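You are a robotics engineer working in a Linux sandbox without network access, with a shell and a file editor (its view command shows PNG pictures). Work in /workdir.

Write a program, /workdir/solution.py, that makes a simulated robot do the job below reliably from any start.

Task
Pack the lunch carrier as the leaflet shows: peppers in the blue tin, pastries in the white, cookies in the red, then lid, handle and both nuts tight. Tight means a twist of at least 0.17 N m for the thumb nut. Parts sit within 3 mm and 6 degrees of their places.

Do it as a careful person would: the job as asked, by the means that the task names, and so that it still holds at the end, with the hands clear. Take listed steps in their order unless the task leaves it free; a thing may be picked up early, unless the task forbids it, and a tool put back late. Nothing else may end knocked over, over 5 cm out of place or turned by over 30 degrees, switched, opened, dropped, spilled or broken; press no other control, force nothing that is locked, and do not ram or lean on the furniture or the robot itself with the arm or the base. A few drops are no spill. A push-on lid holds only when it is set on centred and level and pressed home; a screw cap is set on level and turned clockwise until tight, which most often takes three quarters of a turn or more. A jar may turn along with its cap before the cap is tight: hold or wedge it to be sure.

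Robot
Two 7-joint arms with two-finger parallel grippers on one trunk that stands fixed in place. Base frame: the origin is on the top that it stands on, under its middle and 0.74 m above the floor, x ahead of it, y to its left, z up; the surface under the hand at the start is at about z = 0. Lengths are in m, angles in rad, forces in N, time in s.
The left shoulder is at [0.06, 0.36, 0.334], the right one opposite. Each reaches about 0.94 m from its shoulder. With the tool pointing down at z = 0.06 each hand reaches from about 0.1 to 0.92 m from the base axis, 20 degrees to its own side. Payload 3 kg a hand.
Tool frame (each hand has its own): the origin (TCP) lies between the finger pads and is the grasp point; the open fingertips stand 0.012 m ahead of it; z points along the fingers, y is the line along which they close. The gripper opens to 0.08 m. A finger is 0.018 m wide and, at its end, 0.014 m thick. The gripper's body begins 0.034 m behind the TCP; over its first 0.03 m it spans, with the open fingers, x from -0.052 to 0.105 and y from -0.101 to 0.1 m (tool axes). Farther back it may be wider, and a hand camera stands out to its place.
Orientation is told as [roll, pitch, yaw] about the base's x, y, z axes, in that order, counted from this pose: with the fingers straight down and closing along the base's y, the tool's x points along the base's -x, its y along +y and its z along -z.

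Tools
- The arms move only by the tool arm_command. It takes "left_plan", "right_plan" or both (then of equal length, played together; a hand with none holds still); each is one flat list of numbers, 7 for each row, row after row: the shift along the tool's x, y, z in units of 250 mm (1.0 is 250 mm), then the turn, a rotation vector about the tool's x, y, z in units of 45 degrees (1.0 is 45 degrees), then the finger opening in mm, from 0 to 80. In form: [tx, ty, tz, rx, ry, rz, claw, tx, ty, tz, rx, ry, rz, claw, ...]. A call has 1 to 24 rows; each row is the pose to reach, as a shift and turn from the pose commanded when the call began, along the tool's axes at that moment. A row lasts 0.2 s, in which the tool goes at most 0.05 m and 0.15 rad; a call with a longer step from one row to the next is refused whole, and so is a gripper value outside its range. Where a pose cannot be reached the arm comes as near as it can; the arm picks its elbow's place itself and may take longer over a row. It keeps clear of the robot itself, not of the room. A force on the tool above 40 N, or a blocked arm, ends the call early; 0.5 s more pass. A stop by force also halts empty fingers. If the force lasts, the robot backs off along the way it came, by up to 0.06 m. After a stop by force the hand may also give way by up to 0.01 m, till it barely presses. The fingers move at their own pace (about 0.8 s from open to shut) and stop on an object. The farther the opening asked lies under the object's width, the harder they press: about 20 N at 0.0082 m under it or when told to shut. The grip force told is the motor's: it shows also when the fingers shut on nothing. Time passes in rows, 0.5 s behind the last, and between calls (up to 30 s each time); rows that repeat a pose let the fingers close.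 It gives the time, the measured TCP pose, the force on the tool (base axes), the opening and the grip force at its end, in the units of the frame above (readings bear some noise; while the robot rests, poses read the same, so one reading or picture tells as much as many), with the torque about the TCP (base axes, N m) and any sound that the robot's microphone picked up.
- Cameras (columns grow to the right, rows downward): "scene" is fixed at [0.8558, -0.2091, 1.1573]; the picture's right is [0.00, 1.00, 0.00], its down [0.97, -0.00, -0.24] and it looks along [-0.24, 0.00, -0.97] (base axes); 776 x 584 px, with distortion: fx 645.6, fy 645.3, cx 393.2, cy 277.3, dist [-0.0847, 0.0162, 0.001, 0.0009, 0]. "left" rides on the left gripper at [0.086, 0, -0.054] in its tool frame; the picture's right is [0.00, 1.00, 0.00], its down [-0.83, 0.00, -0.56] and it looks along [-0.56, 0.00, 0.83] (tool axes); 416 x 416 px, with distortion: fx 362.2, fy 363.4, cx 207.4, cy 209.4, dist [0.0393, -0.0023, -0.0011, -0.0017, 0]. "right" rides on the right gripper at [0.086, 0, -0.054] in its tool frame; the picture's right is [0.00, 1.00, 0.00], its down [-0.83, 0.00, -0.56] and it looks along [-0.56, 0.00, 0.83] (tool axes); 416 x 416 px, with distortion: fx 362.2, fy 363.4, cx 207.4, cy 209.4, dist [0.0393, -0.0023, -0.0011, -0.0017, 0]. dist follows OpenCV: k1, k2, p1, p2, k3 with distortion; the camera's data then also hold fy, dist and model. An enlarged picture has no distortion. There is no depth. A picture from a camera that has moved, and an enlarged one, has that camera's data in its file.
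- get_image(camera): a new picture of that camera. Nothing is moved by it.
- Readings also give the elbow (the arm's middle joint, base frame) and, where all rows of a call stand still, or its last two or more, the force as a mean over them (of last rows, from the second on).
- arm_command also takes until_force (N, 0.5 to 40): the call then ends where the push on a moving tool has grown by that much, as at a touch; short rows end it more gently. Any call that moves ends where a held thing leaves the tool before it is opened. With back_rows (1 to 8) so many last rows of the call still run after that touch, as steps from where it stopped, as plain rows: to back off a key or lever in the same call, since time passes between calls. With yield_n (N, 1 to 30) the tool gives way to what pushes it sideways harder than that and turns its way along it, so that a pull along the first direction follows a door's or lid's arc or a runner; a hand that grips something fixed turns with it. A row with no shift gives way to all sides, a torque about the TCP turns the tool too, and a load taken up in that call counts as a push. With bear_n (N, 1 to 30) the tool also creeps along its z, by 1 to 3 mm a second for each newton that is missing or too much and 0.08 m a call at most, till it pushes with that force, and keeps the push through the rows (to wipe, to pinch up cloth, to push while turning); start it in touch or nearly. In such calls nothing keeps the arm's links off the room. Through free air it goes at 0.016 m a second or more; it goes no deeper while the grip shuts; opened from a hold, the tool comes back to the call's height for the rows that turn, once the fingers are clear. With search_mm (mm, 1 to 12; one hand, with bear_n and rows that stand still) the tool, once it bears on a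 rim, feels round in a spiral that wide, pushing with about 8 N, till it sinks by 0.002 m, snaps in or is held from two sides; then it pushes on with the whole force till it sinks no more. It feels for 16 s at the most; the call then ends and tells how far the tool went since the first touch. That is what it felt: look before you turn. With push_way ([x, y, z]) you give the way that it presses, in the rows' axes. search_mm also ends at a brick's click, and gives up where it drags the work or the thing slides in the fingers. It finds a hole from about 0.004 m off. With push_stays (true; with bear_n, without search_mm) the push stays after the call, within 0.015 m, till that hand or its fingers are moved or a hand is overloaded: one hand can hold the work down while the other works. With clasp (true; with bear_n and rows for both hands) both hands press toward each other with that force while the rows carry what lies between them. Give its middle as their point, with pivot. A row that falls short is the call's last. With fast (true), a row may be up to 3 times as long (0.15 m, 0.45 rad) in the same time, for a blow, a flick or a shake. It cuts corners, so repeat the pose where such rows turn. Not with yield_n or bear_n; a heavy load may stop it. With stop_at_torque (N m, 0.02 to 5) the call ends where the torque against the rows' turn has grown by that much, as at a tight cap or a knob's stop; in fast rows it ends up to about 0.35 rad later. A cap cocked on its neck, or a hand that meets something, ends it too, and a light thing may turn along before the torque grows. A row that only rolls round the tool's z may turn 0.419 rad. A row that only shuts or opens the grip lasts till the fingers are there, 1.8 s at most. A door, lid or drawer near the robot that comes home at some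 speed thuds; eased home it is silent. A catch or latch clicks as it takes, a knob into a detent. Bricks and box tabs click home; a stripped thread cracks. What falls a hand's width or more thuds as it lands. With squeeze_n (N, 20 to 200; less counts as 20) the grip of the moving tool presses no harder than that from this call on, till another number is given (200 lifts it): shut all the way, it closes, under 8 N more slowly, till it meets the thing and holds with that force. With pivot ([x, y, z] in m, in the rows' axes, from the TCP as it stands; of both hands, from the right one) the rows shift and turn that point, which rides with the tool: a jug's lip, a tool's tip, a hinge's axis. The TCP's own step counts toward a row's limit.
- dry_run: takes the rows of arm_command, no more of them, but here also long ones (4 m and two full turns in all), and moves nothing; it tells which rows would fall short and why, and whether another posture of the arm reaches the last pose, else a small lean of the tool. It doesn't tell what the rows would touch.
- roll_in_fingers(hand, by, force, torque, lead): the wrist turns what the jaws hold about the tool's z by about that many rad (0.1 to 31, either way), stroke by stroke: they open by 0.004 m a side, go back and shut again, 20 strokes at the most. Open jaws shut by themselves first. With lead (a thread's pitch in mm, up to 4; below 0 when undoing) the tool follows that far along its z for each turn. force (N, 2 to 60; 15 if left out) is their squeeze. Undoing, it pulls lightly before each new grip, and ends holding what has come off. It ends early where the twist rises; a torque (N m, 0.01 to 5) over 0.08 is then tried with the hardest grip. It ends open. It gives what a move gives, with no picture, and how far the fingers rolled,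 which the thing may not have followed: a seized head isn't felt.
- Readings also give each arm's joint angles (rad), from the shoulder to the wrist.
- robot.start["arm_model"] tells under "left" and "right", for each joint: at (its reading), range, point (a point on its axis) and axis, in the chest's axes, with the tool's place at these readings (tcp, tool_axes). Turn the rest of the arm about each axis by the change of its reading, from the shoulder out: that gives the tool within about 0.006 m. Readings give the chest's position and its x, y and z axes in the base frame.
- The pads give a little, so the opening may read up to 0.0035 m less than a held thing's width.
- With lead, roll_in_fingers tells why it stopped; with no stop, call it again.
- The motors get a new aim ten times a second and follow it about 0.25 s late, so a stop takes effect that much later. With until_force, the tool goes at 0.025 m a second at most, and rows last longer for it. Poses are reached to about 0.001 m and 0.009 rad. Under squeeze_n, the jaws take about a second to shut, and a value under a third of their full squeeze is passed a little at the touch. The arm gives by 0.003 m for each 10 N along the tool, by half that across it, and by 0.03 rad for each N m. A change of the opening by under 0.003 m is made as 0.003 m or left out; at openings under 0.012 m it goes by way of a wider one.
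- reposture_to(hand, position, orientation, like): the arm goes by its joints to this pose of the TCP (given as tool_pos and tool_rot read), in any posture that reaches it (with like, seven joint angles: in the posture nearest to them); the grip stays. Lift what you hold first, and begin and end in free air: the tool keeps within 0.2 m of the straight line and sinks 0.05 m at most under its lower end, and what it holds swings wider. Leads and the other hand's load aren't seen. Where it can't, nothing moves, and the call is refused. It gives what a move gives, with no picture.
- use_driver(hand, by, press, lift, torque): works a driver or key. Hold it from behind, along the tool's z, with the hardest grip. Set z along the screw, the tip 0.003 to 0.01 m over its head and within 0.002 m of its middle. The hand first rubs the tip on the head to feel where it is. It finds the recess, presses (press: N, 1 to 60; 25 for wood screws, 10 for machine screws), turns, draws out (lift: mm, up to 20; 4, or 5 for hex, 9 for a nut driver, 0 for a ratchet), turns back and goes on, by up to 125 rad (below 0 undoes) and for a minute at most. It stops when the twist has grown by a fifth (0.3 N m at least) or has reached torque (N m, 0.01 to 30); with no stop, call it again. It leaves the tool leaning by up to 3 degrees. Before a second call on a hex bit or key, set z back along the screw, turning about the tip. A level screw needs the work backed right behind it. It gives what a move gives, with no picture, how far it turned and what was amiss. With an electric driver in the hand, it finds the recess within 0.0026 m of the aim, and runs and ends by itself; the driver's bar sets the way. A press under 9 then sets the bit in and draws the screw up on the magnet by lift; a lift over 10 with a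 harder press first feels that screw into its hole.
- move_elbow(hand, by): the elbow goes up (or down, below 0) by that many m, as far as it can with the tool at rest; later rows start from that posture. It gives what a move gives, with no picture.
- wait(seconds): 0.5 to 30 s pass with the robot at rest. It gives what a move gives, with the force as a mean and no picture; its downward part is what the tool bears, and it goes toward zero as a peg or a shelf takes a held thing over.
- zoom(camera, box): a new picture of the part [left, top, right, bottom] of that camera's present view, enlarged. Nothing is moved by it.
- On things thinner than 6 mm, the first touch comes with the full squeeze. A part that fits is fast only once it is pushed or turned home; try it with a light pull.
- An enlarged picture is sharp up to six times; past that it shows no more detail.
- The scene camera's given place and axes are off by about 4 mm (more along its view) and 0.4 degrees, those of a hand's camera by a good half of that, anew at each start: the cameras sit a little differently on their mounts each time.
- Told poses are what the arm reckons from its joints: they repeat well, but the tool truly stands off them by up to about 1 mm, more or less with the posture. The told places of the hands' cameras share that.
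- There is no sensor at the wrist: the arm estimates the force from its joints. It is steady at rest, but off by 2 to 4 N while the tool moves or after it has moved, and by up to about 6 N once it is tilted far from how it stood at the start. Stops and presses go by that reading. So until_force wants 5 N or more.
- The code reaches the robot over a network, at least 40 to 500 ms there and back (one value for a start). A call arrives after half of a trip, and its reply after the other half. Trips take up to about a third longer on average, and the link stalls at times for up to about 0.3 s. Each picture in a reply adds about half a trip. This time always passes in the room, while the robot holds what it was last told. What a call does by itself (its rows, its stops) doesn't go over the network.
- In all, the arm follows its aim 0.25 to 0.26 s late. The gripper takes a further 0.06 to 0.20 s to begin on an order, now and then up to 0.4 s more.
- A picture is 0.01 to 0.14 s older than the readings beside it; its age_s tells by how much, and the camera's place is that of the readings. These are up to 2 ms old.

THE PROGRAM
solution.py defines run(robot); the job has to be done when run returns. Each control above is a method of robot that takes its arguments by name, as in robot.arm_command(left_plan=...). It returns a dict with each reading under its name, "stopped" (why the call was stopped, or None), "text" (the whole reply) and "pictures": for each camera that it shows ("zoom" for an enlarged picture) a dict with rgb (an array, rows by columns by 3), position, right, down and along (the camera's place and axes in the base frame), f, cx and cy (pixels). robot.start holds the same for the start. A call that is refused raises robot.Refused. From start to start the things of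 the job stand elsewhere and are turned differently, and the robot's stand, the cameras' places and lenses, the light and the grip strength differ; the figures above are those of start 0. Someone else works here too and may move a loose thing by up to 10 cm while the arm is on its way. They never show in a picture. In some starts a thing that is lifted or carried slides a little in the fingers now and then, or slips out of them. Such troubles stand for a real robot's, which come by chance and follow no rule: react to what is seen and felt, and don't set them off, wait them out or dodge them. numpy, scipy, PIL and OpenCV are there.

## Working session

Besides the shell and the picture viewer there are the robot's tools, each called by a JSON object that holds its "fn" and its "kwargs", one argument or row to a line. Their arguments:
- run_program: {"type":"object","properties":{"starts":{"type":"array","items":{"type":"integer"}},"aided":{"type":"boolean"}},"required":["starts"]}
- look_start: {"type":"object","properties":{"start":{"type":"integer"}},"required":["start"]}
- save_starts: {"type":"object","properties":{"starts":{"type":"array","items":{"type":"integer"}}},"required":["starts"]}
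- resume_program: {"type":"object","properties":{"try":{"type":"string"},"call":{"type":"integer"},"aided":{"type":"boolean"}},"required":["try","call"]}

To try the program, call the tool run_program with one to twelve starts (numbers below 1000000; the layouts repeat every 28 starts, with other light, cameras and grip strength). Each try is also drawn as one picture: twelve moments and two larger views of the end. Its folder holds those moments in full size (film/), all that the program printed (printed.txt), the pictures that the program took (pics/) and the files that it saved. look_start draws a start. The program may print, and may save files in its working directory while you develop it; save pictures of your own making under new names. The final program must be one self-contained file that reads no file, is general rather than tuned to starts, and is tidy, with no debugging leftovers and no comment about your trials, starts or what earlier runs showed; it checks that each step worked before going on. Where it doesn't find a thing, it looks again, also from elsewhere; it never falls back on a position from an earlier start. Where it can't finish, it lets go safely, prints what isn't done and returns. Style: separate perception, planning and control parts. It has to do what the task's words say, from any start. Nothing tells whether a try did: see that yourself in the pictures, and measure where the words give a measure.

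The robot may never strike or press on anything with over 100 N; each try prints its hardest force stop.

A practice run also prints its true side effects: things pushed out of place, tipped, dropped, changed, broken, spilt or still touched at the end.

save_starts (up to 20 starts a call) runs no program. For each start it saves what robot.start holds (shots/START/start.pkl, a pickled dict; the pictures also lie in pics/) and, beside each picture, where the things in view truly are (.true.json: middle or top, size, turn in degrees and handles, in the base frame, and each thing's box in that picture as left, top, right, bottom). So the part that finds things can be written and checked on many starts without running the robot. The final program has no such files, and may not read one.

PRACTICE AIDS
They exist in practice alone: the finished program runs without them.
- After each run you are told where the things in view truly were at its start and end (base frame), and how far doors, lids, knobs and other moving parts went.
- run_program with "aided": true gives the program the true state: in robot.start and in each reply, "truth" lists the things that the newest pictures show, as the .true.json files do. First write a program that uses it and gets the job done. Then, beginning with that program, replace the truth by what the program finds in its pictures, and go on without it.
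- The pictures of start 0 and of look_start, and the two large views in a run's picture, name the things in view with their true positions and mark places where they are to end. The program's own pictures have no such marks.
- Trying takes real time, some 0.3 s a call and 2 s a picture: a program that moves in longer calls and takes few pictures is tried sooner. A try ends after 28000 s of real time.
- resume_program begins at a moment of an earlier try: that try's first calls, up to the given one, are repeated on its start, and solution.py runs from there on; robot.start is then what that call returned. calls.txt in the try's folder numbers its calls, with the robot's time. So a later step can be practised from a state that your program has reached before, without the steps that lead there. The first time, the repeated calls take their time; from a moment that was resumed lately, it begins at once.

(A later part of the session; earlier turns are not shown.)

```bash
cd /workdir && cat src/e_control.py
```

```text
# ======================================================================================================
# Control: routes to arm commands
# ======================================================================================================

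ROWS_PER_CALL = 24
TOUCH, PUSH = 7.0, 12.0  # newtons
TIGHT = 0.17  # newton metres
NUT_SQUEEZE = 23  # newtons: the pads then slip on a nut that is tight, before the carrier turns along
TWIST_STEP = 5 * DEG
NUT_FLATS = 22.7 * MM  # the width of a nut across its flats
OFF_NUT = (HOLDS['nut'].width + 6) * MM  # the opening at which the fingers pass round a nut
PARKING = {'left': (0.48, 0.5, 0.36), 'right': (0.43, -0.65, 0.36)}  # beside the work, in free air
HOVER = (ROD_TOP + 14) * MM  # the height of a part's base over the carrier, before it goes down


class Mishap(Exception):
    """A step did not go as planned."""


class Breakage(Mishap):
    """A part is beyond repair, so that trying again is of no use."""


class Arm:
    """One arm: its latest readings, its camera and what it carries."""

    def __init__(self, robot, side):
        self.robot, self.side = robot, side
        self.sign = 1 if side == 'left' else -1
        self.shoulder = np.array(robot.start['chest position']) + robot.start['arm_model'][side]['point'][0]
        self.lens = robot.start['pictures'][side]
        self.parking = Pose(PARKING[side], DOWN)
        self.mount = None  # the correction of the camera's told place, once it is calibrated
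        self.other = None
        self.load = None  # the carried body, with its pose in the tool frame
        self.transfer = None  # how it was taken
        self.nut_squeeze = NUT_SQUEEZE  # what must be asked for to get that squeeze
        self.squint = 0.0  # how far off the middle of the fingers the camera sees a nut that they hold
        self.read(robot.start)
        self.aim, self.claw = self.tool, self.opening  # what the arm and the fingers were last told

    def read(self, reply):
        angles = Rotation.from_euler('xyz', reply[f'{self.side}_tool_rot'])
        self.tool = Pose(reply[f'{self.side}_tool_pos'], angles.as_matrix() @ DOWN)
        self.opening = reply[f'{self.side}_gripper_width']
        self.squeeze = reply[f'{self.side}_gripper_force']
        self.torque = np.array(reply[f'{self.side}_ft_torque'])
        self.joints = np.array(reply[f'{self.side}_joint angles'])

    @property
    def carried(self):
        return self.load and self.load.at(self.tool @ self.load.pose)

    @property
    def pinching(self):
        """Whether the fingers have stopped on something."""
        return self.squeeze > 1.5 and self.opening > self.claw + 0.5 * MM

    @property
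    def firmness(self):
        """How firmly the load's pose in the fingers is known."""
        return belief((2.5, 0.6, 2.5), (1.5, 2 if self.load.kind in FOODS else 4, 2), self.tool.R)

    def pause(self, seconds):
        self.read(self.robot.wait(seconds=seconds))

    def hold(self, body):
        self.load = body.at(self.tool.inverse() @ body.pose)

    def bringing(self, target):
        """The tool pose that brings the load to a pose. A round load keeps the spin at which it was taken."""
        return target @ self.load.pose.inverse()

    def posture(self, tool):
        return Posture(self.shoulder, self.sign, tool)

    def hull(self, tool):
        """Points all over the hand and its load, and under the arm's links."""
        points = [tool(hand_skin(max(self.opening, self.claw))), self.posture(tool).skin]
        return np.vstack(points + ([tool(self.load.skin)] if self.load else []))

    def swing(self, goal):
        """By how much the heading must change on the way to the goal, keeping within the wrist's range."""
        sideways = wrap(bearing(goal.p - self.shoulder) - bearing(self.aim.p - self.shoulder))
        rough = self.sign * (self.posture(goal).joints[6] - self.joints[6]) + sideways
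        return rough + wrap(heading_of(goal) - heading_of(self.aim) - rough)

    def is_at(self, goal, distance=6 * MM, angle=2 * DEG):
        return all(np.less(self.tool.gap(goal), (distance, angle)))

    def plan(self, route):
        """A route's poses as rows, counted from the last aim. A number in a route sets the fingers."""
        rows, back, pose, claw, spin = [], self.aim.inverse(), self.aim, self.claw, np.zeros(3)
        for item in route:
            pose, claw = (item, claw) if isinstance(item, Pose) else (pose, item)
            step = back @ pose
            short = turn_vector(step.R)
            spin = min(short, short - 2 * np.pi * unit(short), key=lambda option: np.linalg.norm(option - spin))
            rows.append([*step.p / 0.25, *spin / (45 * DEG), float(np.clip(claw / MM, 0, 80))])
        return rows

    def reaches(self, goal):
        """Whether the arm can get over a pose and then down to it."""
        lead = Pose((*goal.p[:2], max(goal.p[2] + 0.05, 0.21)), goal.R)
        route = [self.posture(pose).eased for pose in sweep(self.tool, lead, self.swing(lead), 10)[1:-1]] + [lead, goal]
        reply = self.robot.dry_run(**{f'{self.side}_plan': np.ravel(self.plan(route)).tolist()})
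        return 'fall short' not in reply['text']

    @property
    def wound(self):
        """Whether the upper arm has turned half round, as it may when it passes the vertical."""
        return abs(self.joints[2]) > np.pi / 2

    def raise_elbow(self):
        """The elbow drifts to the side as the hand moves. Bring it back up, where the plans expect it.

        An upper arm that leans back has to be held closer to that, or it winds round on its way forward.
        """
        for _ in range(3):
            aside = abs(np.sin(self.joints[1]) * np.sin(self.joints[2]))
            if aside > (0.28 if self.joints[1] > 0 else 0.18) and not self.wound:
                self.read(self.robot.move_elbow(hand=self.side, by=0.3))

    def reposture(self, goal):
        """Go by the joints to a pose with the fingers down, in the posture that the plans expect."""
        self.read(self.robot.reposture_to(hand=self.side, position=goal.p.tolist(), orientation=[0, 0, heading_of(goal)],
                                          like=self.posture(goal).joints.tolist()))
        self.aim = self.tool

    def run(self, route, **options):
        """Play a route. Returns why it was stopped, if it was."""
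        return play({self: route}, **options)

    def go(self, *goals, pace=1.0, **options):
        """Go straight through some poses. Returns why the move was stopped, if it was."""
        for _ in range(3):
            stopped = self.run(straight(self.aim, *goals, pace=pace), **options)
            if not slipped(stopped):
                return stopped
            goals = goals[-1:]
        raise Mishap('the grip does not hold')

    def rise(self, height, pace=1.0):
        if self.go(self.aim.raised(height), pace=pace):
            raise Mishap('the hand is held down')

    def clear_off(self):
        """Go straight up until the load is higher than the rods, or the empty hand higher than the whole carrier."""
        missing = (HOVER if self.load else HOVER + 25 * MM) - self.hull(self.tool)[:, 2].min()
        if missing > 2 * MM:
            self.rise(missing)

    def feel(self, *goals, force=TOUCH):
        """Go straight through some poses, slowly. Returns whether a touch of that force ended the move."""
        return bool(self.go(*goals, pace=0.5, until_force=force))

    def grip(self, kind):
        """Close on a part. Food is held by the opening alone, which is asked for again where the fingers overshoot."""
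        claw = HOLDS[kind].claw * MM
        for _ in range(3):
            if not self.run([claw], squeeze_n=20 if kind in FOODS else 200) and self.opening > claw - 1.5 * MM:
                break

    def let_go(self, opening):
        self.run([opening])
        self.load = self.transfer = None

    def leave(self, opening):
        self.let_go(opening)
        self.clear_off()

    def roll(self, angle):
        """Rows that only turn the tool about its own axis; clockwise, seen from above, for a positive angle."""
        count = int(abs(angle) / ROW_ROLL) + 1
        return [self.aim.spun(angle * (k + 1) / count) for k in range(count)]

    def roll_to(self, pose):
        return self.roll(turn_vector(self.aim.R.T @ pose.R)[2])

    def work_nut(self, route, **options):
        """Play a route that must leave a nut between the fingers."""
        if self.run(route, **options) or not self.pinching or self.opening < NUT_FLATS - MM:
            raise Mishap('the nut is not between the fingers')

    def regrip(self, middle):
        """Let go of a nut, turn back to where a stroke begins, and take hold of it again."""
        rows = self.roll_to(middle.spun(-STROKE / 2))
        self.work_nut([OFF_NUT, *rows, rows[-1], 0.0], squeeze_n=self.nut_squeeze)
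        self.nut_squeeze = float(np.clip(self.nut_squeeze + 0.3 * (NUT_SQUEEZE - self.squeeze), 20, NUT_SQUEEZE + 6))

    def stroke(self, middle, legs=(STROKE,)):
        """Take a new hold of a nut and turn it clockwise.

        Returns whether it was felt to slip: its flats and corners then change the opening from one leg to the next.
        """
        self.regrip(middle)
        openings = [self.opening]
        for leg in legs:
            self.work_nut(self.roll(leg))
            openings.append(self.opening)
        return np.ptp(openings) > 0.2 * MM

    def twist(self, middle):
        """Turn a nut in small steps until it begins to force the fingers off its flats.

        Returns the torque that it bears then, read against open fingers.
        """
        self.regrip(middle)
        narrowest = self.opening
        for _ in range(int(STROKE / TWIST_STEP)):
            self.work_nut([self.aim.spun(TWIST_STEP)])
            narrowest = min(narrowest, self.opening)
            if narrowest + 0.2 * MM < self.opening and narrowest < NUT_FLATS + 0.5 * MM:
                break
        held = self.torque[2]
        self.let_go(OFF_NUT)
        return held - self.torque[2]

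    def blinds(self):
        return [(solid, pose, 2 * MM) for solid, pose in hand_pieces(self.tool, self.opening)]

    def look(self, centre=None, radius=None):
        """A picture from the hand's camera; enlarged round a ball, if one is given."""
        if centre is None:
            picture = self.robot.get_image(camera=self.side)['pictures'][self.side]
        else:
            seen = (self.tool @ CAMERA @ (self.mount or Pose())).inverse()(centre)
            depth, edge = max(seen[2], 0.03), min(self.lens['rgb'].shape[:2])
            half = np.clip(self.lens['f'] * radius / depth * np.linalg.norm(seen) / depth, edge / 12, edge / 2)
            middle = np.clip(seen[:2] / depth * self.lens['f'] + (self.lens['cx'], self.lens['cy']), half, edge - half)
            box = np.r_[middle - half, middle + half].round().astype(int).tolist()
            picture = self.robot.zoom(camera=self.side, box=box)['pictures']['zoom']
        return View(picture, self.mount, self.blinds()[:2 * len(FINGER)] + self.other.blinds())


def slipped(stopped):
    """Whether a call ended because the grip went slack. A light grip does that without losing its load, too."""
    return 'left the tool' in (stopped or '')


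def play(routes, **options):
    """Play one call's worth of the routes of one or both arms together. Returns why it was stopped, if it was."""
    plans = {arm: arm.plan(route[:ROWS_PER_CALL]) for arm, route in routes.items()}
    count = max(map(len, plans.values()))
    flat = {f'{arm.side}_plan': np.ravel(rows + rows[-1:] * (count - len(rows))).tolist() for arm, rows in plans.items()}
    reply = next(iter(plans)).robot.arm_command(**flat, **options)
    for arm, rows in plans.items():
        arm.read(reply)
        arm.other.read(reply)
        last = np.array(rows[-1])
        arm.aim, arm.claw = arm.aim @ Pose(last[:3] * 0.25, turn(last[3:6], 45 * DEG)), last[6] * MM
        on_course = not reply['stopped'] and arm.is_at(arm.aim, 2 * MM, DEG)
        arm.aim = arm.aim.toward(arm.tool, 0.35 if on_course else 1)  # the joints move in steps, so readings scatter
    if 'crash' in reply['text'] and any(arm.load and arm.load.kind in FOODS for arm in plans):
        raise Breakage('the food in the fingers was heard to break')
    return reply['stopped']


# ======================================================================================================
# Control: what the two arms do together, guided by their cameras
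# ======================================================================================================

TOURS = (  # what the left and the right camera look at: x, y, the distance, and the slant in degrees
    [((0.48, 0.15, 0.56, 15), (0.46, -0.42, 0.60, 22)), ((0.52, 0.25, 0.45, 0), (0.48, -0.28, 0.52, 0)),
     ((0.52, 0.03, 0.45, 0), (0.50, -0.52, 0.52, 0))],
    [((0.62, 0.00, 0.45, 15), (0.58, -0.60, 0.50, 15)), ((0.60, 0.40, 0.45, 15), (0.55, -0.20, 0.45, 15)),
     ((0.42, 0.35, 0.50, 0), (0.34, -0.30, 0.50, 0))],
)


class Crew:
    """Both arms, and what they know of the table."""

    def __init__(self, robot):
        self.robot = robot
        self.left, self.right = self.arms = Arm(robot, 'left'), Arm(robot, 'right')
        self.left.other, self.right.other = self.right, self.left
        self.table = Table()
        self.tried = []  # the ways in which the present step has been set about
        self.trail = []  # points along the way of the part that was last lost from the fingers

    def advance(self, goals):
        """Take one or both hands through free air toward their goals, as far as one call goes."""
        terrain = Terrain(self.table.bodies(), 15 * MM)
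        stopped = play({arm: transit(arm, goal, terrain) for arm, goal in goals.items()})
        if stopped and not slipped(stopped):
            raise Mishap(f'a move was stopped: {stopped}')
        for arm in goals:
            if stopped and arm.load:
                self.check_load(arm)
            arm.raise_elbow()

    def unwind(self, arm):
        """Turn an upper arm back, in the free air of its parking place. The robot may need several goes to find a way."""
        for _ in range(3):
            if not arm.is_at(arm.parking, 50 * MM, 20 * DEG):
                self.advance({arm: arm.parking})
        for _ in range(12):
            if arm.wound:
                with contextlib.suppress(self.robot.Refused):
                    arm.reposture(arm.parking)

    def travel(self, goals):
        """Take one or both hands to their goals."""
        for _ in range(6):
            for arm in goals:
                if arm.wound:
                    self.unwind(arm)
            remaining = {arm: goal for arm, goal in goals.items() if not arm.is_at(goal, 3 * MM, DEG)}
            if not remaining:
                return
            self.advance(remaining)
        if not all(arm.is_at(goal, 15 * MM, 4 * DEG) for arm, goal in goals.items()):
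            raise Mishap('a hand did not get to its goal')

    def posts(self, arm, headings=(90, 100, 110), offsets=(-30, 30)):
        """Two poses from which a hand can watch the other one work on the carrier, the nearer one first."""
        return viewpoints([arm], self.table.bodies(), self.table.frame.pose.p + Z * ROD_TOP * MM, 0.42, 60,
                          -arm.sign * np.array(headings), offsets)[1]

    def post_across(self, arm, tool):
        """A pose from which a hand sees what the other one holds: not behind its body, and not in line with its camera."""
        headings = sorted(range(60, 141, 10), key=lambda heading: abs(np.cos(2 * (arm.sign * heading * DEG + heading_of(tool)))))
        return self.posts(arm, headings[:3], (0,))[0]

    def make_way(self, arm, points):
        """Take the other hand out of the way of this one, which is going to work at some points."""
        def clear(pose):
            return all(arm.sign * (point - pose.p)[1] > 0.08 and np.linalg.norm((point - pose.p)[:2]) > 0.24 for point in points)

        if not clear(arm.other.tool):
            self.travel({arm.other: next(filter(clear, self.posts(arm.other)), arm.other.parking)})

    def watch(self, arm, centre, radius, count):
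        """Pictures from one or both of an arm's watch posts."""
        views = []
        for post in self.posts(arm)[:count]:
            if not arm.is_at(post, 20 * MM, 4 * DEG):
                self.travel({arm: post})
            views.append(arm.look(centre, radius))
        return views

    def survey(self):
        """Look the table over, from a second set of places too if need be, and find everything anew."""
        shots = []
        for tour in TOURS:
            for stop in tour:
                self.travel({arm: eye_pose(np.array([x, y, 0]), distance, 0, slant * DEG)
                             for arm, (x, y, distance, slant) in zip(self.arms, stop)})
                shots += [(arm, arm.look()) for arm in self.arms]
            views = [view for _, view in shots]
            furnished = self.table.locate_fixtures(views)
            if self.table.locate_carrier(views):
                for arm, view in shots:
                    view.mount = arm.mount or self.calibrate(arm)
                if self.table.locate_parts(views) and furnished:
                    return
        if not self.table.carrier:
            raise Mishap('the frame is not to be seen')

    def calibrate(self, arm):
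        """Find how a camera sits on its mount, by looking at the frame from three sides."""
        frame, views = self.table.frame, []
        self.make_way(arm, [frame.centre + 0.2 * side * Y for side in SIDES])
        ahead = bearing(frame.centre - arm.shoulder) / DEG
        for pose in viewpoints([arm], self.table.bodies(), frame.centre, 0.27, 34, ahead + np.arange(-40, 41, 20), (80, 0, -80))[1]:
            self.travel({arm: pose})
            views.append(arm.look(frame.centre, 0.115))
        fit_well([frame], views, [RESTING], 6 * MM, calibrate=True)
        if frame.quality < PRESENT:
            raise Mishap('the frame is not where it was seen')
        arm.mount = views[0].mount
        return arm.mount

    def look_round(self, centre, distance):
        """Two pictures of a spot from above, taken from two sides."""
        arms = sorted(self.arms, key=lambda arm: np.linalg.norm(centre - arm.shoulder))
        arm, poses = viewpoints(arms, self.table.bodies(), centre, distance, 35, range(0, 360, 10), (-40, 40))
        self.make_way(arm, [pose.p for pose in poses])
        views = []
        for pose in poses:
            self.travel({arm: pose})
            views.append(arm.look())
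        return views

    def look_in(self, arm, place, tin):
        """Two pictures of a place in a tin: from where the hand is, and from about a quarter turn further round."""
        views = [arm.look(tin.centre, 0.085)]
        distance, headings = (HOVER + 0.1 - place[2]) / np.cos(22 * DEG), heading_of(arm.tool) / DEG + np.array([-75, 75])
        self.travel({arm: viewpoints([arm], self.table.bodies(), place, distance, 22, headings)[1][0]})
        return views + [arm.look(tin.centre, 0.085)]

    def inspect(self, body):
        """Look at a loose part, or round where it lay, and note how it lies now."""
        found = self.table.locate_part(self.look_round(body.centre, 0.24 + body.shape.radius), body.kind, body.centre, but=body)
        if not found:
            self.table.loose.remove(body)
            self.table.phantoms.append(body)
            raise Mishap(f'the {body.kind} is not where it was seen')
        body.pose, body.quality = found.pose, found.quality

    def choose(self, body, grips, targets, **options):
        """The best way to bring a body to one of the targets that an arm can really go, if there is any."""
        favourite = self.right if body.kind in (*TIN_HEIGHT, 'lid') else self.left
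        verdicts = {}

        def within_reach(way, pose):
            key = (way.arm, *pose.p.round(4), *pose.R.round(3).ravel())
            if key not in verdicts and len(verdicts) < 40:
                self.make_way(way.arm, [way.pick.p, way.target.p])
                verdicts[key] = way.arm.reaches(pose)
            return verdicts.get(key)

        ways = transfers((favourite, favourite.other), body, grips, targets, self.table.bodies(but=body), self.tried, **options)
        return next((way for way in ways if within_reach(way, way.release) and within_reach(way, way.pick)), None)

    def pick(self, body, way):
        """Take a part up. Returns False, with its pose corrected, if it doesn't lie as was thought."""
        arm, grip = way.arm, way.grip
        lead = (70 if body.kind in TIN_HEIGHT else 45) * MM
        self.make_way(arm, [way.pick.p])
        arm.claw = grip.wide
        self.travel({arm: way.pick.raised(lead)})
        others = [other for other in self.table.bodies(but=body) if other not in self.table.fixtures]
        mats = None if self.table.lodges(body) else self.table.mats
        seen = refit(body.at(way.origin), [arm.look()], mats, others, least_paint=SHADED)
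        if seen.quality < PRESENT:
            self.tried.append(way)
            self.inspect(body)
            return False
        body.pose, pick = seen.pose, seen.pose @ grip.pose
        if any(np.greater(pick.gap(way.pick), (7 * MM, 10 * DEG))):
            return False
        self.tried.append(way)
        if Terrain(self.table.bodies(but=body), MM).gap(pick(hand_skin(grip.wide))) < 0:
            return False
        if arm.feel(pick.raised(lead - 15 * MM), pick):
            raise Mishap(f'the fingers met something on their way down to the {body.kind}')
        arm.grip(body.kind)
        self.table.loose.remove(body)
        arm.hold(seen.at(seen.pose.shifted(arm.tool.R[:, 1] * ((arm.tool.p - pick.p) @ arm.tool.R[:, 1]))))
        arm.transfer = Transfer(arm, grip, seen.pose, way.target)
        arm.rise(25 * MM, pace=0.4)
        self.check_load(arm)
        return True

    def holds(self, arm):
        """Whether the load is still in the fingers; how it sits there is noted. Food may be held too lightly to be felt."""
        held, view = arm.carried, arm.look()
        fit_well([held], [view], [arm.firmness], 4 * MM)
        seen = shows(held, [view], least_paint=SHADED)
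        if seen:
            arm.hold(held)
        if held.kind in FOODS:
            return seen or arm.pinching
        if not arm.pinching:
            arm.pause(1.0)
        return arm.pinching

    def check_load(self, arm):
        """See that the load is still in the fingers. Returns by what angle it has turned in them."""
        before = arm.load
        if not self.holds(arm):
            raise Mishap(f'the {before.kind} is not in the fingers')
        return before.pose.gap(arm.load.pose)[1]

    def set_down(self, arm, target):
        """Stand the load on the table."""
        self.make_way(arm, [target.p])
        self.travel({arm: arm.bringing(target).raised(25 * MM)})
        arm.feel(arm.bringing(target).raised(MM))
        self.table.loose.append(arm.load.at(target))
        arm.let_go(arm.transfer.grip.wide)
        arm.rise(40 * MM)

    def free_hands(self):
        """Put back what a hand holds, and take both hands up and away from what they were at."""
        for arm in self.arms:
            if arm.load:
                arm.clear_off()
                if self.holds(arm):
                    self.set_down(arm, return_pose(arm, self.table))
                else:
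                    self.trail = np.linspace(arm.carried.centre, arm.transfer.origin.p, 3) * (1, 1, 0)
            if arm.load or arm.pinching:
                arm.let_go(arm.opening + 4 * MM)
            arm.clear_off()

    def offset_of(self, arm, nut):
        """How far off the middle of the fingers the hand's camera sees a nut, along the line in which they close."""
        view, seen = arm.look(), nut.at(Pose((*arm.tool.p[:2], nut.pose.p[2])))
        fit_well([seen], [view], [belief((2.5, 2.5, 0.3), 0.01)], 3 * MM, self.table.bodies(but=nut))
        if seen.quality < PRESENT:
            raise Mishap('the nut is not between the fingers')
        return (seen.pose.p - view.slip - arm.tool.p) @ arm.tool.R[:, 1]

    def centre_on(self, arm, nut, middle):
        """Bring the open fingers back round a nut's axis, lest their strokes drag the carrier about.

        The hand's camera tells best how the nut stands between the fingers, so it looks from both ends of a stroke.
        """
        if arm.pinching:
            arm.squint = self.offset_of(arm, nut)
        for end in (STROKE / 2, -STROKE / 2):
            if arm.run([OFF_NUT, *arm.roll_to(middle.spun(end))]):
                raise Mishap('the fingers met something beside a nut')
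            arm.go(arm.aim.shifted(arm.tool.R[:, 1] * (self.offset_of(arm, nut) - arm.squint)))

    def track(self, base, seen, views, scenery):
        """Take note of where a part of the carrier has been seen."""
        if seen.quality < PRESENT or not turned_right(seen, views, scenery):
            raise Mishap('the carrier is not where it was seen')
        self.table.follow(base, seen.pose)

    def gauge(self, arm, views, base):
        """Measure the load and a part of the carrier in the same pictures, so that the cameras' errors cancel."""
        held, seen = arm.carried, base.at(base.pose)
        scenery = [body for body in self.table.carrier if body is not base]
        fit_well([held, seen], views, [arm.firmness, STANDING], 3.5 * MM, scenery)
        self.track(base, seen, views, [held, *scenery])
        if not shows(held, views, [seen, *scenery], SHADED) or not turned_right(held, views, [seen, *scenery]):
            raise Mishap(f'the {held.kind} is not held as was thought')
        arm.hold(held)
```

```bash
cd /workdir && tail -n 70 runs/043_start119/log.txt | cut -c1-220; ls runs/043_start119 | tail -n 40
```

```text
[ 244  560.0] inspect pepper
[ 245  563.8]     arm {'right_plan': 3} r [ 671.1 -129.   181.9] h180.0 F[-0.6  0.2 -0.6] Tz0.1 w20.8/0.0  
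[ 247  567.0]     arm {'right_plan': 12} r [ 617.3 -192.7  182. ] h99.6 F[-0.3  1.6  0.6] Tz0.17 w20.8/0.0  
[ 248  567.0]  fit054 locate | pepper p=[ 601.62 -106.56   17.23] yaw=-82.0 tilt=84.5 q=0.77 d=[0. 0. 0.] r=[0. 0. 0.] slips [[0.3, 0.9, -0.1], [-0.3, -0.9, -0.1]] pepper at [ 606.39 -128.84   18.92] lodges False cpu 1
[ 248  567.0] inspect -> pepper p=[ 601.62 -106.56   17.23] yaw=-82.0 tilt=84.5 q=0.77 cpu 1.0
[ 248  567.0] choose pepper  
[ 248  567.0] choose -> none cpu 0.7
[ 248  567.0] rearrange pepper pepper
[ 248  567.0] choose pepper  
[ 248  567.0] choose -> none cpu 0.9
[ 248  567.0] choose pepper  
[ 248  567.0] choose -> none cpu 1.3
[ 248  567.0] MISHAP in rearrange there is no room for the hand at the pepper
[ 248  567.0] take_stock
[ 249  577.2]     arm {'right_plan': 1} r [ 617.7 -192.8  217.3] h99.9 F[-0.2  0.1 -0.6] Tz-0.01 w20.8/0.1  
[ 249  577.2] survey
[ 250  580.9]     arm {'left_plan': 15, 'right_plan': 15} l [398.  149.5 461.7] h0.1 F[-2.2 -2.1 -1.9] Tz-0.04 w41.8/0.0 r [ 307.  -420.   484.5] h-0.1 F[0.2 0.8 1.3] Tz-0.15 w20.8/0.0  
[ 253  583.9]     arm {'left_plan': 6, 'right_plan': 6} l [560.7 249.4 357. ] h0.0 F[-2.8  0.1  1.9] Tz0.02 w41.8/0.0 r [ 519.6 -280.2  427.8] h-0.3 F[-0.8 -0.6  1.5] Tz-0.25 w20.8/0.0  
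[ 256  586.8]     arm {'left_plan': 6, 'right_plan': 6} l [560.9  31.8 357. ] h0.0 F[-3.7  1.   1.4] Tz0.08 w41.8/0.0 r [ 541.9 -518.7  426.3] h-0.2 F[-1.5 -1.5  0. ] Tz-0.07 w20.8/0.0  
[ 258  586.8] survey -> 
food mat p=[519.31  98.29  -0.01] yaw=-0.1 tilt=0.0 q=0.74
tin mat p=[ 531.1  -463.84    0.  ] yaw=0.3 tilt=0.0 q=0.67
leaflet p=[297.08  76.49   0.  ] yaw=9.9 tilt=0.0 q=0.80
lid p=[ 430.91 -570.64    8.  ] yaw=0.0 tilt=0.0 q=0.92
pastry p=[555.88  73.62   8.  ] yaw=0.0 tilt=0.0 q=0.87
cookie p=[475.37 -39.72   8.  ] yaw=-0.0 tilt=0.0 q=0.85
pastry p=[555.65 -16.17   8.  ] yaw=-0.0 tilt=0.0 q=0.85
nut p=[449.67 131.26   8.  ] yaw=-0.0 tilt=0.0 q=0.85
cookie p=[478.68  56.88   8.  ] yaw=0.0 tilt=0.0 q=0.84
cookie p=[482.16 285.55  -0.  ] yaw=-0.0 tilt=0.0 q=0.82
cookie p=[625.1  126.51   8.  ] yaw=-0.0 tilt=0.0 q=0.80
red tin p=[ 414.59 -338.6     8.  ] yaw=107.4 tilt=0.0 q=0.77
handle p=[383.4  148.37   8.  ] yaw=80.6 tilt=0.0 q=0.73
nut p=[625.98 268.96   5.33] yaw=-4.9 tilt=26.4 q=0.72
white tin p=[ 607.64 -556.67    8.  ] yaw=90.4 tilt=0.0 q=0.62
pepper p=[ 603.85 -108.12   16.93] yaw=-83.6 tilt=84.5 q=0.46
frame p=[ 509.79 -155.61   -0.  ] yaw=168.5 tilt=0.0 q=0.67
blue tin p=[ 509.79 -155.61    4.3 ] yaw=168.5 tilt=0.0 q=0.77
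pepper p=[ 482.74 -174.39   10.3 ] yaw=32.6 tilt=0.0 q=0.69
pepper p=[ 536.97 -138.09   10.3 ] yaw=-146.5 tilt=0.0 q=0.76
pepper p=[ 527.6  -182.03   10.3 ] yaw=123.2 tilt=0.0 q=0.73 cpu 21.4
[ 258  586.8] seek 
[ 259  612.3]     arm {'left_plan': 12} l [378.8  71.3 363.8] h-59.9 F[1.  1.4 0.3] Tz-0.08 w41.8/0.1  
[ 260  616.3]     arm {'right_plan': 13} r [ 491.8 -214.7  222.6] h90.2 F[-0.4  0.2  0.3] Tz0.13 w20.8/0.1  
[ 262  619.5]     arm {'right_plan': 12} r [ 575.7 -143.4  223.2] h170.2 F[-0.9  0.   1. ] Tz-0.01 w20.8/0.0  
[ 263  619.5] confirm pepper 
[ 263  619.5]  fit055 fit_placed | pepper p=[ 495.83 -129.4    12.52] yaw=-56.5 tilt=5.9 q=0.18 d=[ 2.55 -2.29  2.11] r=[ 4.8  -3.37  0.04] | blue tin p=[ 509.63 -155.08    4.3 ] yaw=168.7 tilt=0.0 q=0.80 d=[-0.16  0.53 
[ 263  619.5]  fit056 fit_placed | pepper p=[ 494.47 -131.15   10.31] yaw=-56.5 tilt=0.0 q=0.16 d=[ 2.4  -2.31  0.01] r=[ 0. -0.  0.] | blue tin p=[ 509.63 -155.08    4.3 ] yaw=168.7 tilt=0.0 q=0.80 d=[-0.16  0.53  0.  ]
[ 263  619.5] MISHAP in confirm the pepper does not sit in its place
[ 263  619.5] seek -> False cpu 2.6
[ 263  619.5] fill pepper
[ 263  619.5] fetch pepper
[ 263  619.5] inspect pepper
[ 264  624.0]     arm {'right_plan': 3} r [ 670.3 -129.   182.3] h179.9 F[-0.8 -0.2 -0.2] Tz0.0 w20.8/0.0  
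[ 266  627.1]     arm {'right_plan': 12} r [ 617.1 -192.4  182.3] h99.8 F[0.8 0.5 0.2] Tz0.17 w20.8/0.0  
[ 267  627.1]  fit057 locate | pepper p=[ 601.53 -106.42   17.35] yaw=-81.9 tilt=84.5 q=0.77 d=[0. 0. 0.] r=[0. 0. 0.] slips [[0.5, 0.8, -0.3], [-0.5, -0.8, -0.2]] pepper at [ 606.14 -128.6    18.91] lodges False cpu 1
[ 267  627.1] inspect -> pepper p=[ 601.53 -106.42   17.35] yaw=-81.9 tilt=84.5 q=0.77 cpu 1.2
[ 267  627.1] choose pepper  
[ 267  627.1] choose -> none cpu 0.9
[ 267  627.1] rearrange pepper pepper
[ 267  627.1] choose pepper  
[ 267  627.1] choose -> none cpu 0.8
[ 267  627.1] choose pepper  
[ 267  627.1] choose -> none cpu 1.1
[ 267  627.1] MISHAP in rearrange there is no room for the hand at the pepper
[ 267  627.1] FAILED packing a pepper
[ 267  627.1] retire
[ 268  638.1]     arm {'right_plan': 1} r [ 616.7 -192.   216.3] h99.9 F[ 0.3  1.4 -0.4] Tz-0.1 w20.8/0.1  
[ 269  641.5]     arm {'left_plan': 13, 'right_plan': 13} l [480.1 499.4 359.7] h-0.1 F[-2.9  1.1 -1.3] Tz-0.01 w41.8/0.0 r [ 430.1 -650.6  361.1] h0.1 F[-0.2  0.7 -0.4] Tz0.02 w20.8/0.0  
[ 269  641.5] end
fit043_fit_placed.pkl
fit044_fit_placed.jpg
fit044_fit_placed.pkl
fit045_locate.jpg
fit045_locate.pkl
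fit046_fit_placed.jpg
fit046_fit_placed.pkl
fit047_fit_placed.jpg
fit047_fit_placed.pkl
fit048_locate.jpg
fit048_locate.pkl
fit049_fit_placed.jpg
fit049_fit_placed.pkl
fit050_fit_placed.jpg
fit050_fit_placed.pkl
fit051_locate.jpg
fit051_locate.pkl
fit052_fit_placed.jpg
fit052_fit_placed.pkl
fit053_fit_placed.jpg
fit053_fit_placed.pkl
fit054_locate.jpg
fit054_locate.pkl
fit055_fit_placed.jpg
fit055_fit_placed.pkl
fit056_fit_placed.jpg
fit056_fit_placed.pkl
fit057_locate.jpg
fit057_locate.pkl
joints.txt
log.txt
pics
printed.txt
solution.py
state01.txt
state02.txt
state03.txt
state04.txt
state05.txt
truth.txt
```

View /workdir/runs/043_start119/fit057_locate.jpg

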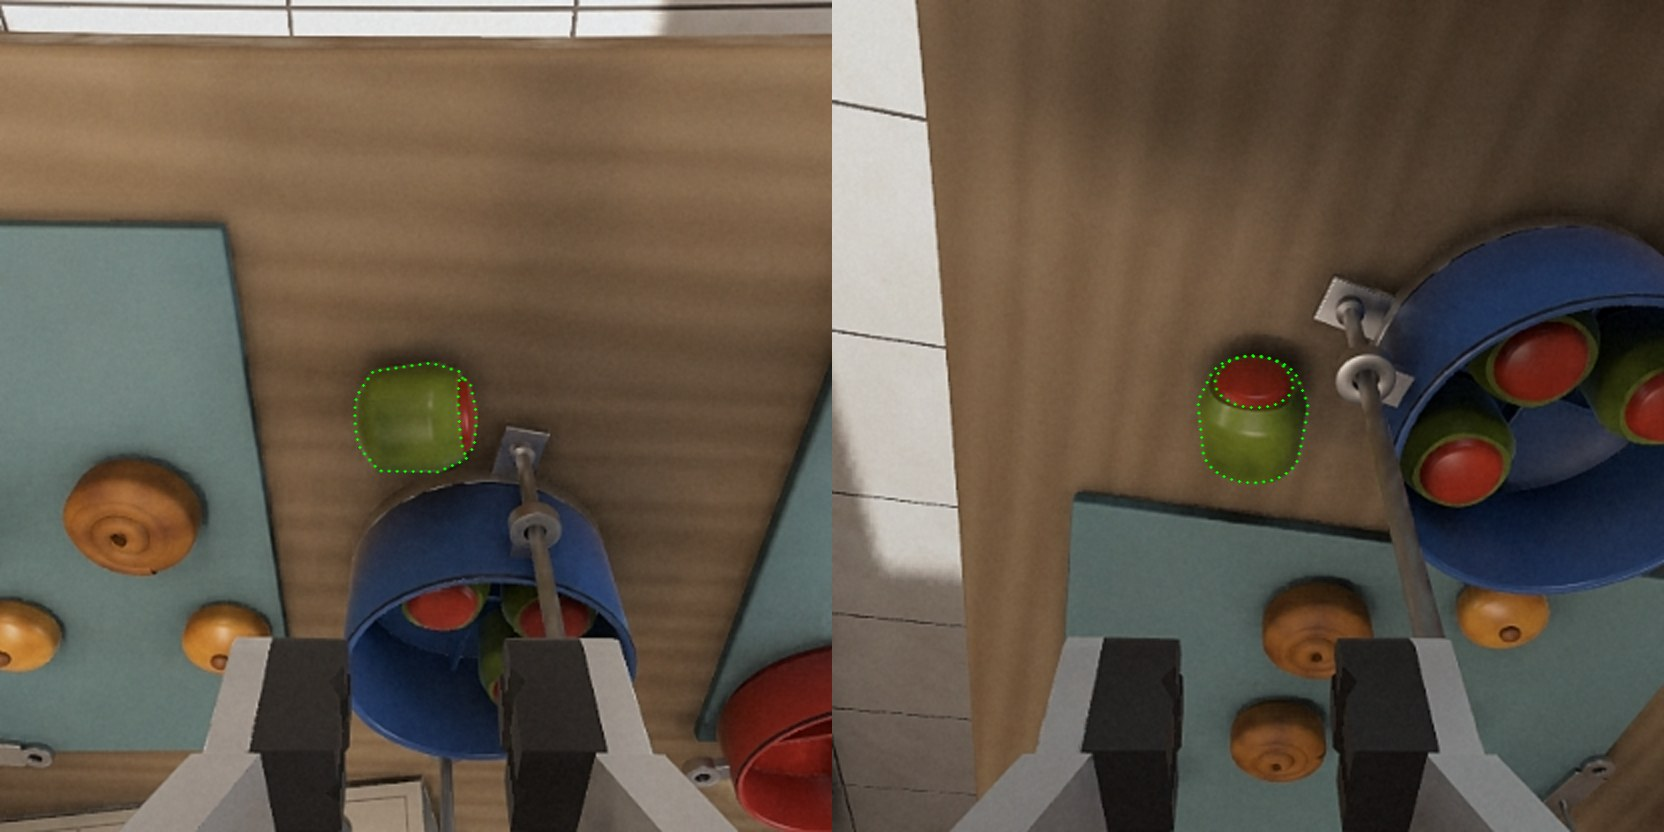

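```bash
cd /workdir && grep -n "MISHAP\|step\|STEP\|^\[.*fill\|lost" runs/043_start119/log.txt | cut -c1-160 | head -40; sed -n 1,200p src/a_geometry.py
```

```text
68:[  44   99.0] fill pepper
83:[  55  115.6] MISHAP in fill the pepper is not in the fingers
123:[  74  158.9] MISHAP in confirm the pepper does not sit in its place
127:[  74  158.9] MISHAP in confirm the pepper does not sit in its place
131:[  74  158.9] MISHAP in confirm the pepper does not sit in its place
135:[  74  158.9] MISHAP in confirm the pepper does not sit in its place
137:[  74  158.9] fill pepper
168:[  95  195.5] fill pepper
198:[ 115  226.1] fill pepper
237:[ 143  270.3] fill pepper
255:[ 151  284.5] MISHAP in rearrange there is no room for the hand at the pepper
292:[ 167  336.2] MISHAP in confirm the pepper does not sit in its place
294:[ 167  336.2] fill pepper
309:[ 172  343.8] MISHAP in rearrange there is no room for the hand at the pepper
345:[ 187  391.6] MISHAP in confirm the pepper does not sit in its place
347:[ 187  391.6] fill pepper
361:[ 191  400.1] MISHAP in rearrange there is no room for the hand at the pepper
397:[ 206  448.6] MISHAP in confirm the pepper does not sit in its place
399:[ 206  448.6] fill pepper
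413:[ 210  455.6] MISHAP in rearrange there is no room for the hand at the pepper
449:[ 225  503.9] MISHAP in confirm the pepper does not sit in its place
451:[ 225  503.9] fill pepper
465:[ 229  510.9] MISHAP in rearrange there is no room for the hand at the pepper
501:[ 244  560.0] MISHAP in confirm the pepper does not sit in its place
503:[ 244  560.0] fill pepper
517:[ 248  567.0] MISHAP in rearrange there is no room for the hand at the pepper
553:[ 263  619.5] MISHAP in confirm the pepper does not sit in its place
555:[ 263  619.5] fill pepper
569:[ 267  627.1] MISHAP in rearrange there is no room for the hand at the pepper
"""Pack the lunch carrier in the order that its leaflet shows.

The file has five parts: geometry (poses and the shapes of the parts and of the hand), perception
(pictures to poses), planning (poses to grips), control (grips to arm commands) and the job itself.
Lengths are in metres and angles in radians; the tables of shapes are written in millimetres.
"""
import contextlib
import itertools
from dataclasses import dataclass, replace
from functools import cached_property, lru_cache, partial

import cv2
import numpy as np
from scipy.linalg import block_diag
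from scipy.spatial import ConvexHull
from scipy.spatial.transform import Rotation

# ======================================================================================================
# Geometry
# ======================================================================================================

MM = 0.001
DEG = np.pi / 180
X, Y, Z = np.eye(3)
DOWN = np.diag([-1.0, 1.0, -1.0])  # the tool's axes with the fingers straight down


def turn(axis, angle=1.0):
    return Rotation.from_rotvec(np.asarray(axis, float) * angle).as_matrix()


def turn_vector(rotation):
    return Rotation.from_matrix(rotation).as_rotvec()


def unit(vector):
    return vector / np.maximum(np.linalg.norm(vector, axis=-1, keepdims=True), 1e-12)


def wrap(angle, period=2 * np.pi):
    return (angle + period / 2) % period - period / 2


def bearing(vector):
    return float(np.arctan2(vector[1], vector[0]))


def angle_between(a, b):
    return float(np.arccos(np.clip(unit(a) @ unit(b), -1, 1)))


def angle_about(axis, a, b):
    """The angle from direction a to direction b, both across the axis."""
    return float(np.arctan2(axis @ np.cross(a, b), a @ b))


def shortest_turn(a, b):
    """The rotation that takes direction a to direction b."""
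    axis = np.cross(a, b)
    return turn(unit(axis) if np.linalg.norm(axis) > 1e-9 else X, angle_between(a, b))


class Pose:
    """A rigid placement: position p and rotation R."""

    def __init__(self, p=(0.0, 0.0, 0.0), R=None):
        self.p = np.array(p, float)
        self.R = np.eye(3) if R is None else np.array(R, float)

    def __matmul__(self, other):
        return Pose(self.p + self.R @ other.p, self.R @ other.R)

    def __call__(self, points):
        return np.asarray(points) @ self.R.T + self.p

    def inverse(self):
        return Pose(-self.R.T @ self.p, self.R.T)

    def shifted(self, shift):
        return Pose(self.p + shift, self.R)

    def raised(self, height):
        return self.shifted(Z * height)

    def turned(self, rotation):
        return Pose(self.p, rotation @ self.R)

    def spun(self, angle):
        """Turned about its own z."""
        return Pose(self.p, self.R @ turn(Z, angle))

    def toward(self, other, share):
        swing = turn_vector(self.R.T @ other.R)
        return Pose(self.p + share * (other.p - self.p), self.R @ turn(swing, share))

    def gap(self, other):
        """Distance and angle to another pose."""
        return np.linalg.norm(other.p - self.p), np.linalg.norm(turn_vector(self.R.T @ other.R))

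    def levelled(self, z):
        """Standing flat at a height."""
        return Pose((*self.p[:2], z), turn(Z, self.yaw))

    @property
    def yaw(self):
        return float(np.arctan2(self.R[1, 0] - self.R[0, 1], self.R[0, 0] + self.R[1, 1]))

    @property
    def tilt(self):
        return angle_between(self.R[:, 2], Z)


def circle(radius, z, x=0.0, count=48):
    a = np.linspace(0, 2 * np.pi, count, endpoint=False)
    return np.c_[x + radius * np.cos(a), radius * np.sin(a), np.full(count, float(z))] * MM


class Solid:
    """A convex piece. With a floor it is a cup, open at its top: what lies inside is seen through the opening."""

    def __init__(self, points, coarse=None, floor=None, drawn=True, paint=None):
        self.points, self.coarse = points, points if coarse is None else coarse
        self.planes = np.unique(ConvexHull(self.coarse).equations.round(5), axis=0)
        self.middle = (self.points.min(0) + self.points.max(0)) / 2
        self.radius = np.linalg.norm(self.points - self.middle, axis=1).max()
        self.floor, self.drawn, self.paint = floor, drawn, paint

    def moved(self, pose):
        floor = None if self.floor is None else self.floor + pose.p[2] / MM
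        return Solid(pose(self.points), pose(self.coarse), floor, self.drawn, self.paint)

    def distance(self, points):
        """A lower bound of each point's distance from the piece; negative inside."""
        return (points @ self.planes[:, :3].T + self.planes[:, 3]).max(1)

    @cached_property
    def skin(self):
        """Points all over the surface; of a cup, round the inside of its rim too and not over its opening."""
        spacing = 4 * MM if self.radius < 0.15 else 12 * MM
        spans = [np.linspace(a, b, int((b - a) / spacing) + 2) for a, b in zip(self.points.min(0), self.points.max(0))]
        grid = np.stack(np.meshgrid(*spans), -1).reshape(-1, 3)
        heights = grid @ self.planes[:, :3].T + self.planes[:, 3]
        depth = heights.max(1, keepdims=True)
        points = (grid - depth * self.planes[heights.argmax(1), :3])[np.abs(depth[:, 0]) < spacing / 2]
        points = np.vstack([points, self.points[::1 + len(self.points) // 100]])
        if self.floor is not None:
            rim = circle(TIN_INSIDE, self.points[:, 2].max() / MM, count=120)
            points = np.vstack([points[np.hypot(points[:, 0], points[:, 1]) > TIN_INSIDE * MM], rim])
        return points

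    def hides(self, points, eye, margin):
        """Which points are hidden from the eye by the piece, grown by the margin."""
        rays = unit(eye - points)
        near = np.linalg.norm(np.cross(self.middle - points, rays), axis=1) < self.radius + abs(margin)
        hidden = np.zeros(len(points), bool)
        if near.any():
            height = points[near] @ self.planes[:, :3].T + self.planes[:, 3] - margin
            rate = rays[near] @ self.planes[:, :3].T
            reach = -height / np.where(np.abs(rate) < 1e-9, 1e-9, rate)
            enter = np.where(rate < -1e-9, reach, 0.0).max(1)
            exits = np.where(rate >= -1e-9, reach, np.inf)
            leave = np.minimum(exits.min(1), np.linalg.norm(eye - points[near], axis=1))
            through = enter < leave
            if self.floor is not None:
                by_the_top = self.planes[exits.argmin(1), 2] > 0.99
                rim = points[near] + rays[near] * leave[:, None]
                in_opening = np.hypot(rim[:, 0], rim[:, 1]) < TIN_INSIDE * MM
                through &= ~(by_the_top & in_opening & (np.hypot(points[near, 0], points[near, 1]) < TIN_OUTSIDE * MM))
            hidden[near] = through
        return hidden


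def lathe(profile, x=0.0, **options):
    """A convex solid of revolution from (radius, z) pairs."""
    facets = 32 if max(r for r, _ in profile) > 40 else 16
    return Solid(np.vstack([circle(r, z, x, 64) for r, z in profile]),
                 np.vstack([circle(r, z, x, facets) for r, z in profile]), **options)


def corners(xs, ys, zs):
    return np.array(list(itertools.product(xs, ys, zs)), float) * MM


def ring(radius, z, x=0.0):
    """A round edge as points and their tangents."""
    points = circle(radius, z, x, int(np.clip(radius * 2.5, 16, 72)))
    return points, unit(np.roll(points, -1, 0) - np.roll(points, 1, 0))


def line(start, end, count):
    start, end = np.array(start) * MM, np.array(end) * MM
    shares = (np.arange(count)[:, None] + 0.5) / count
    return start + shares * (end - start), np.tile(unit(end - start), (count, 1))


@dataclass
class Shape:
    """What a part looks like: convex pieces, whose outlines show, and sharp edges."""
    solids: list
    edges: list
```

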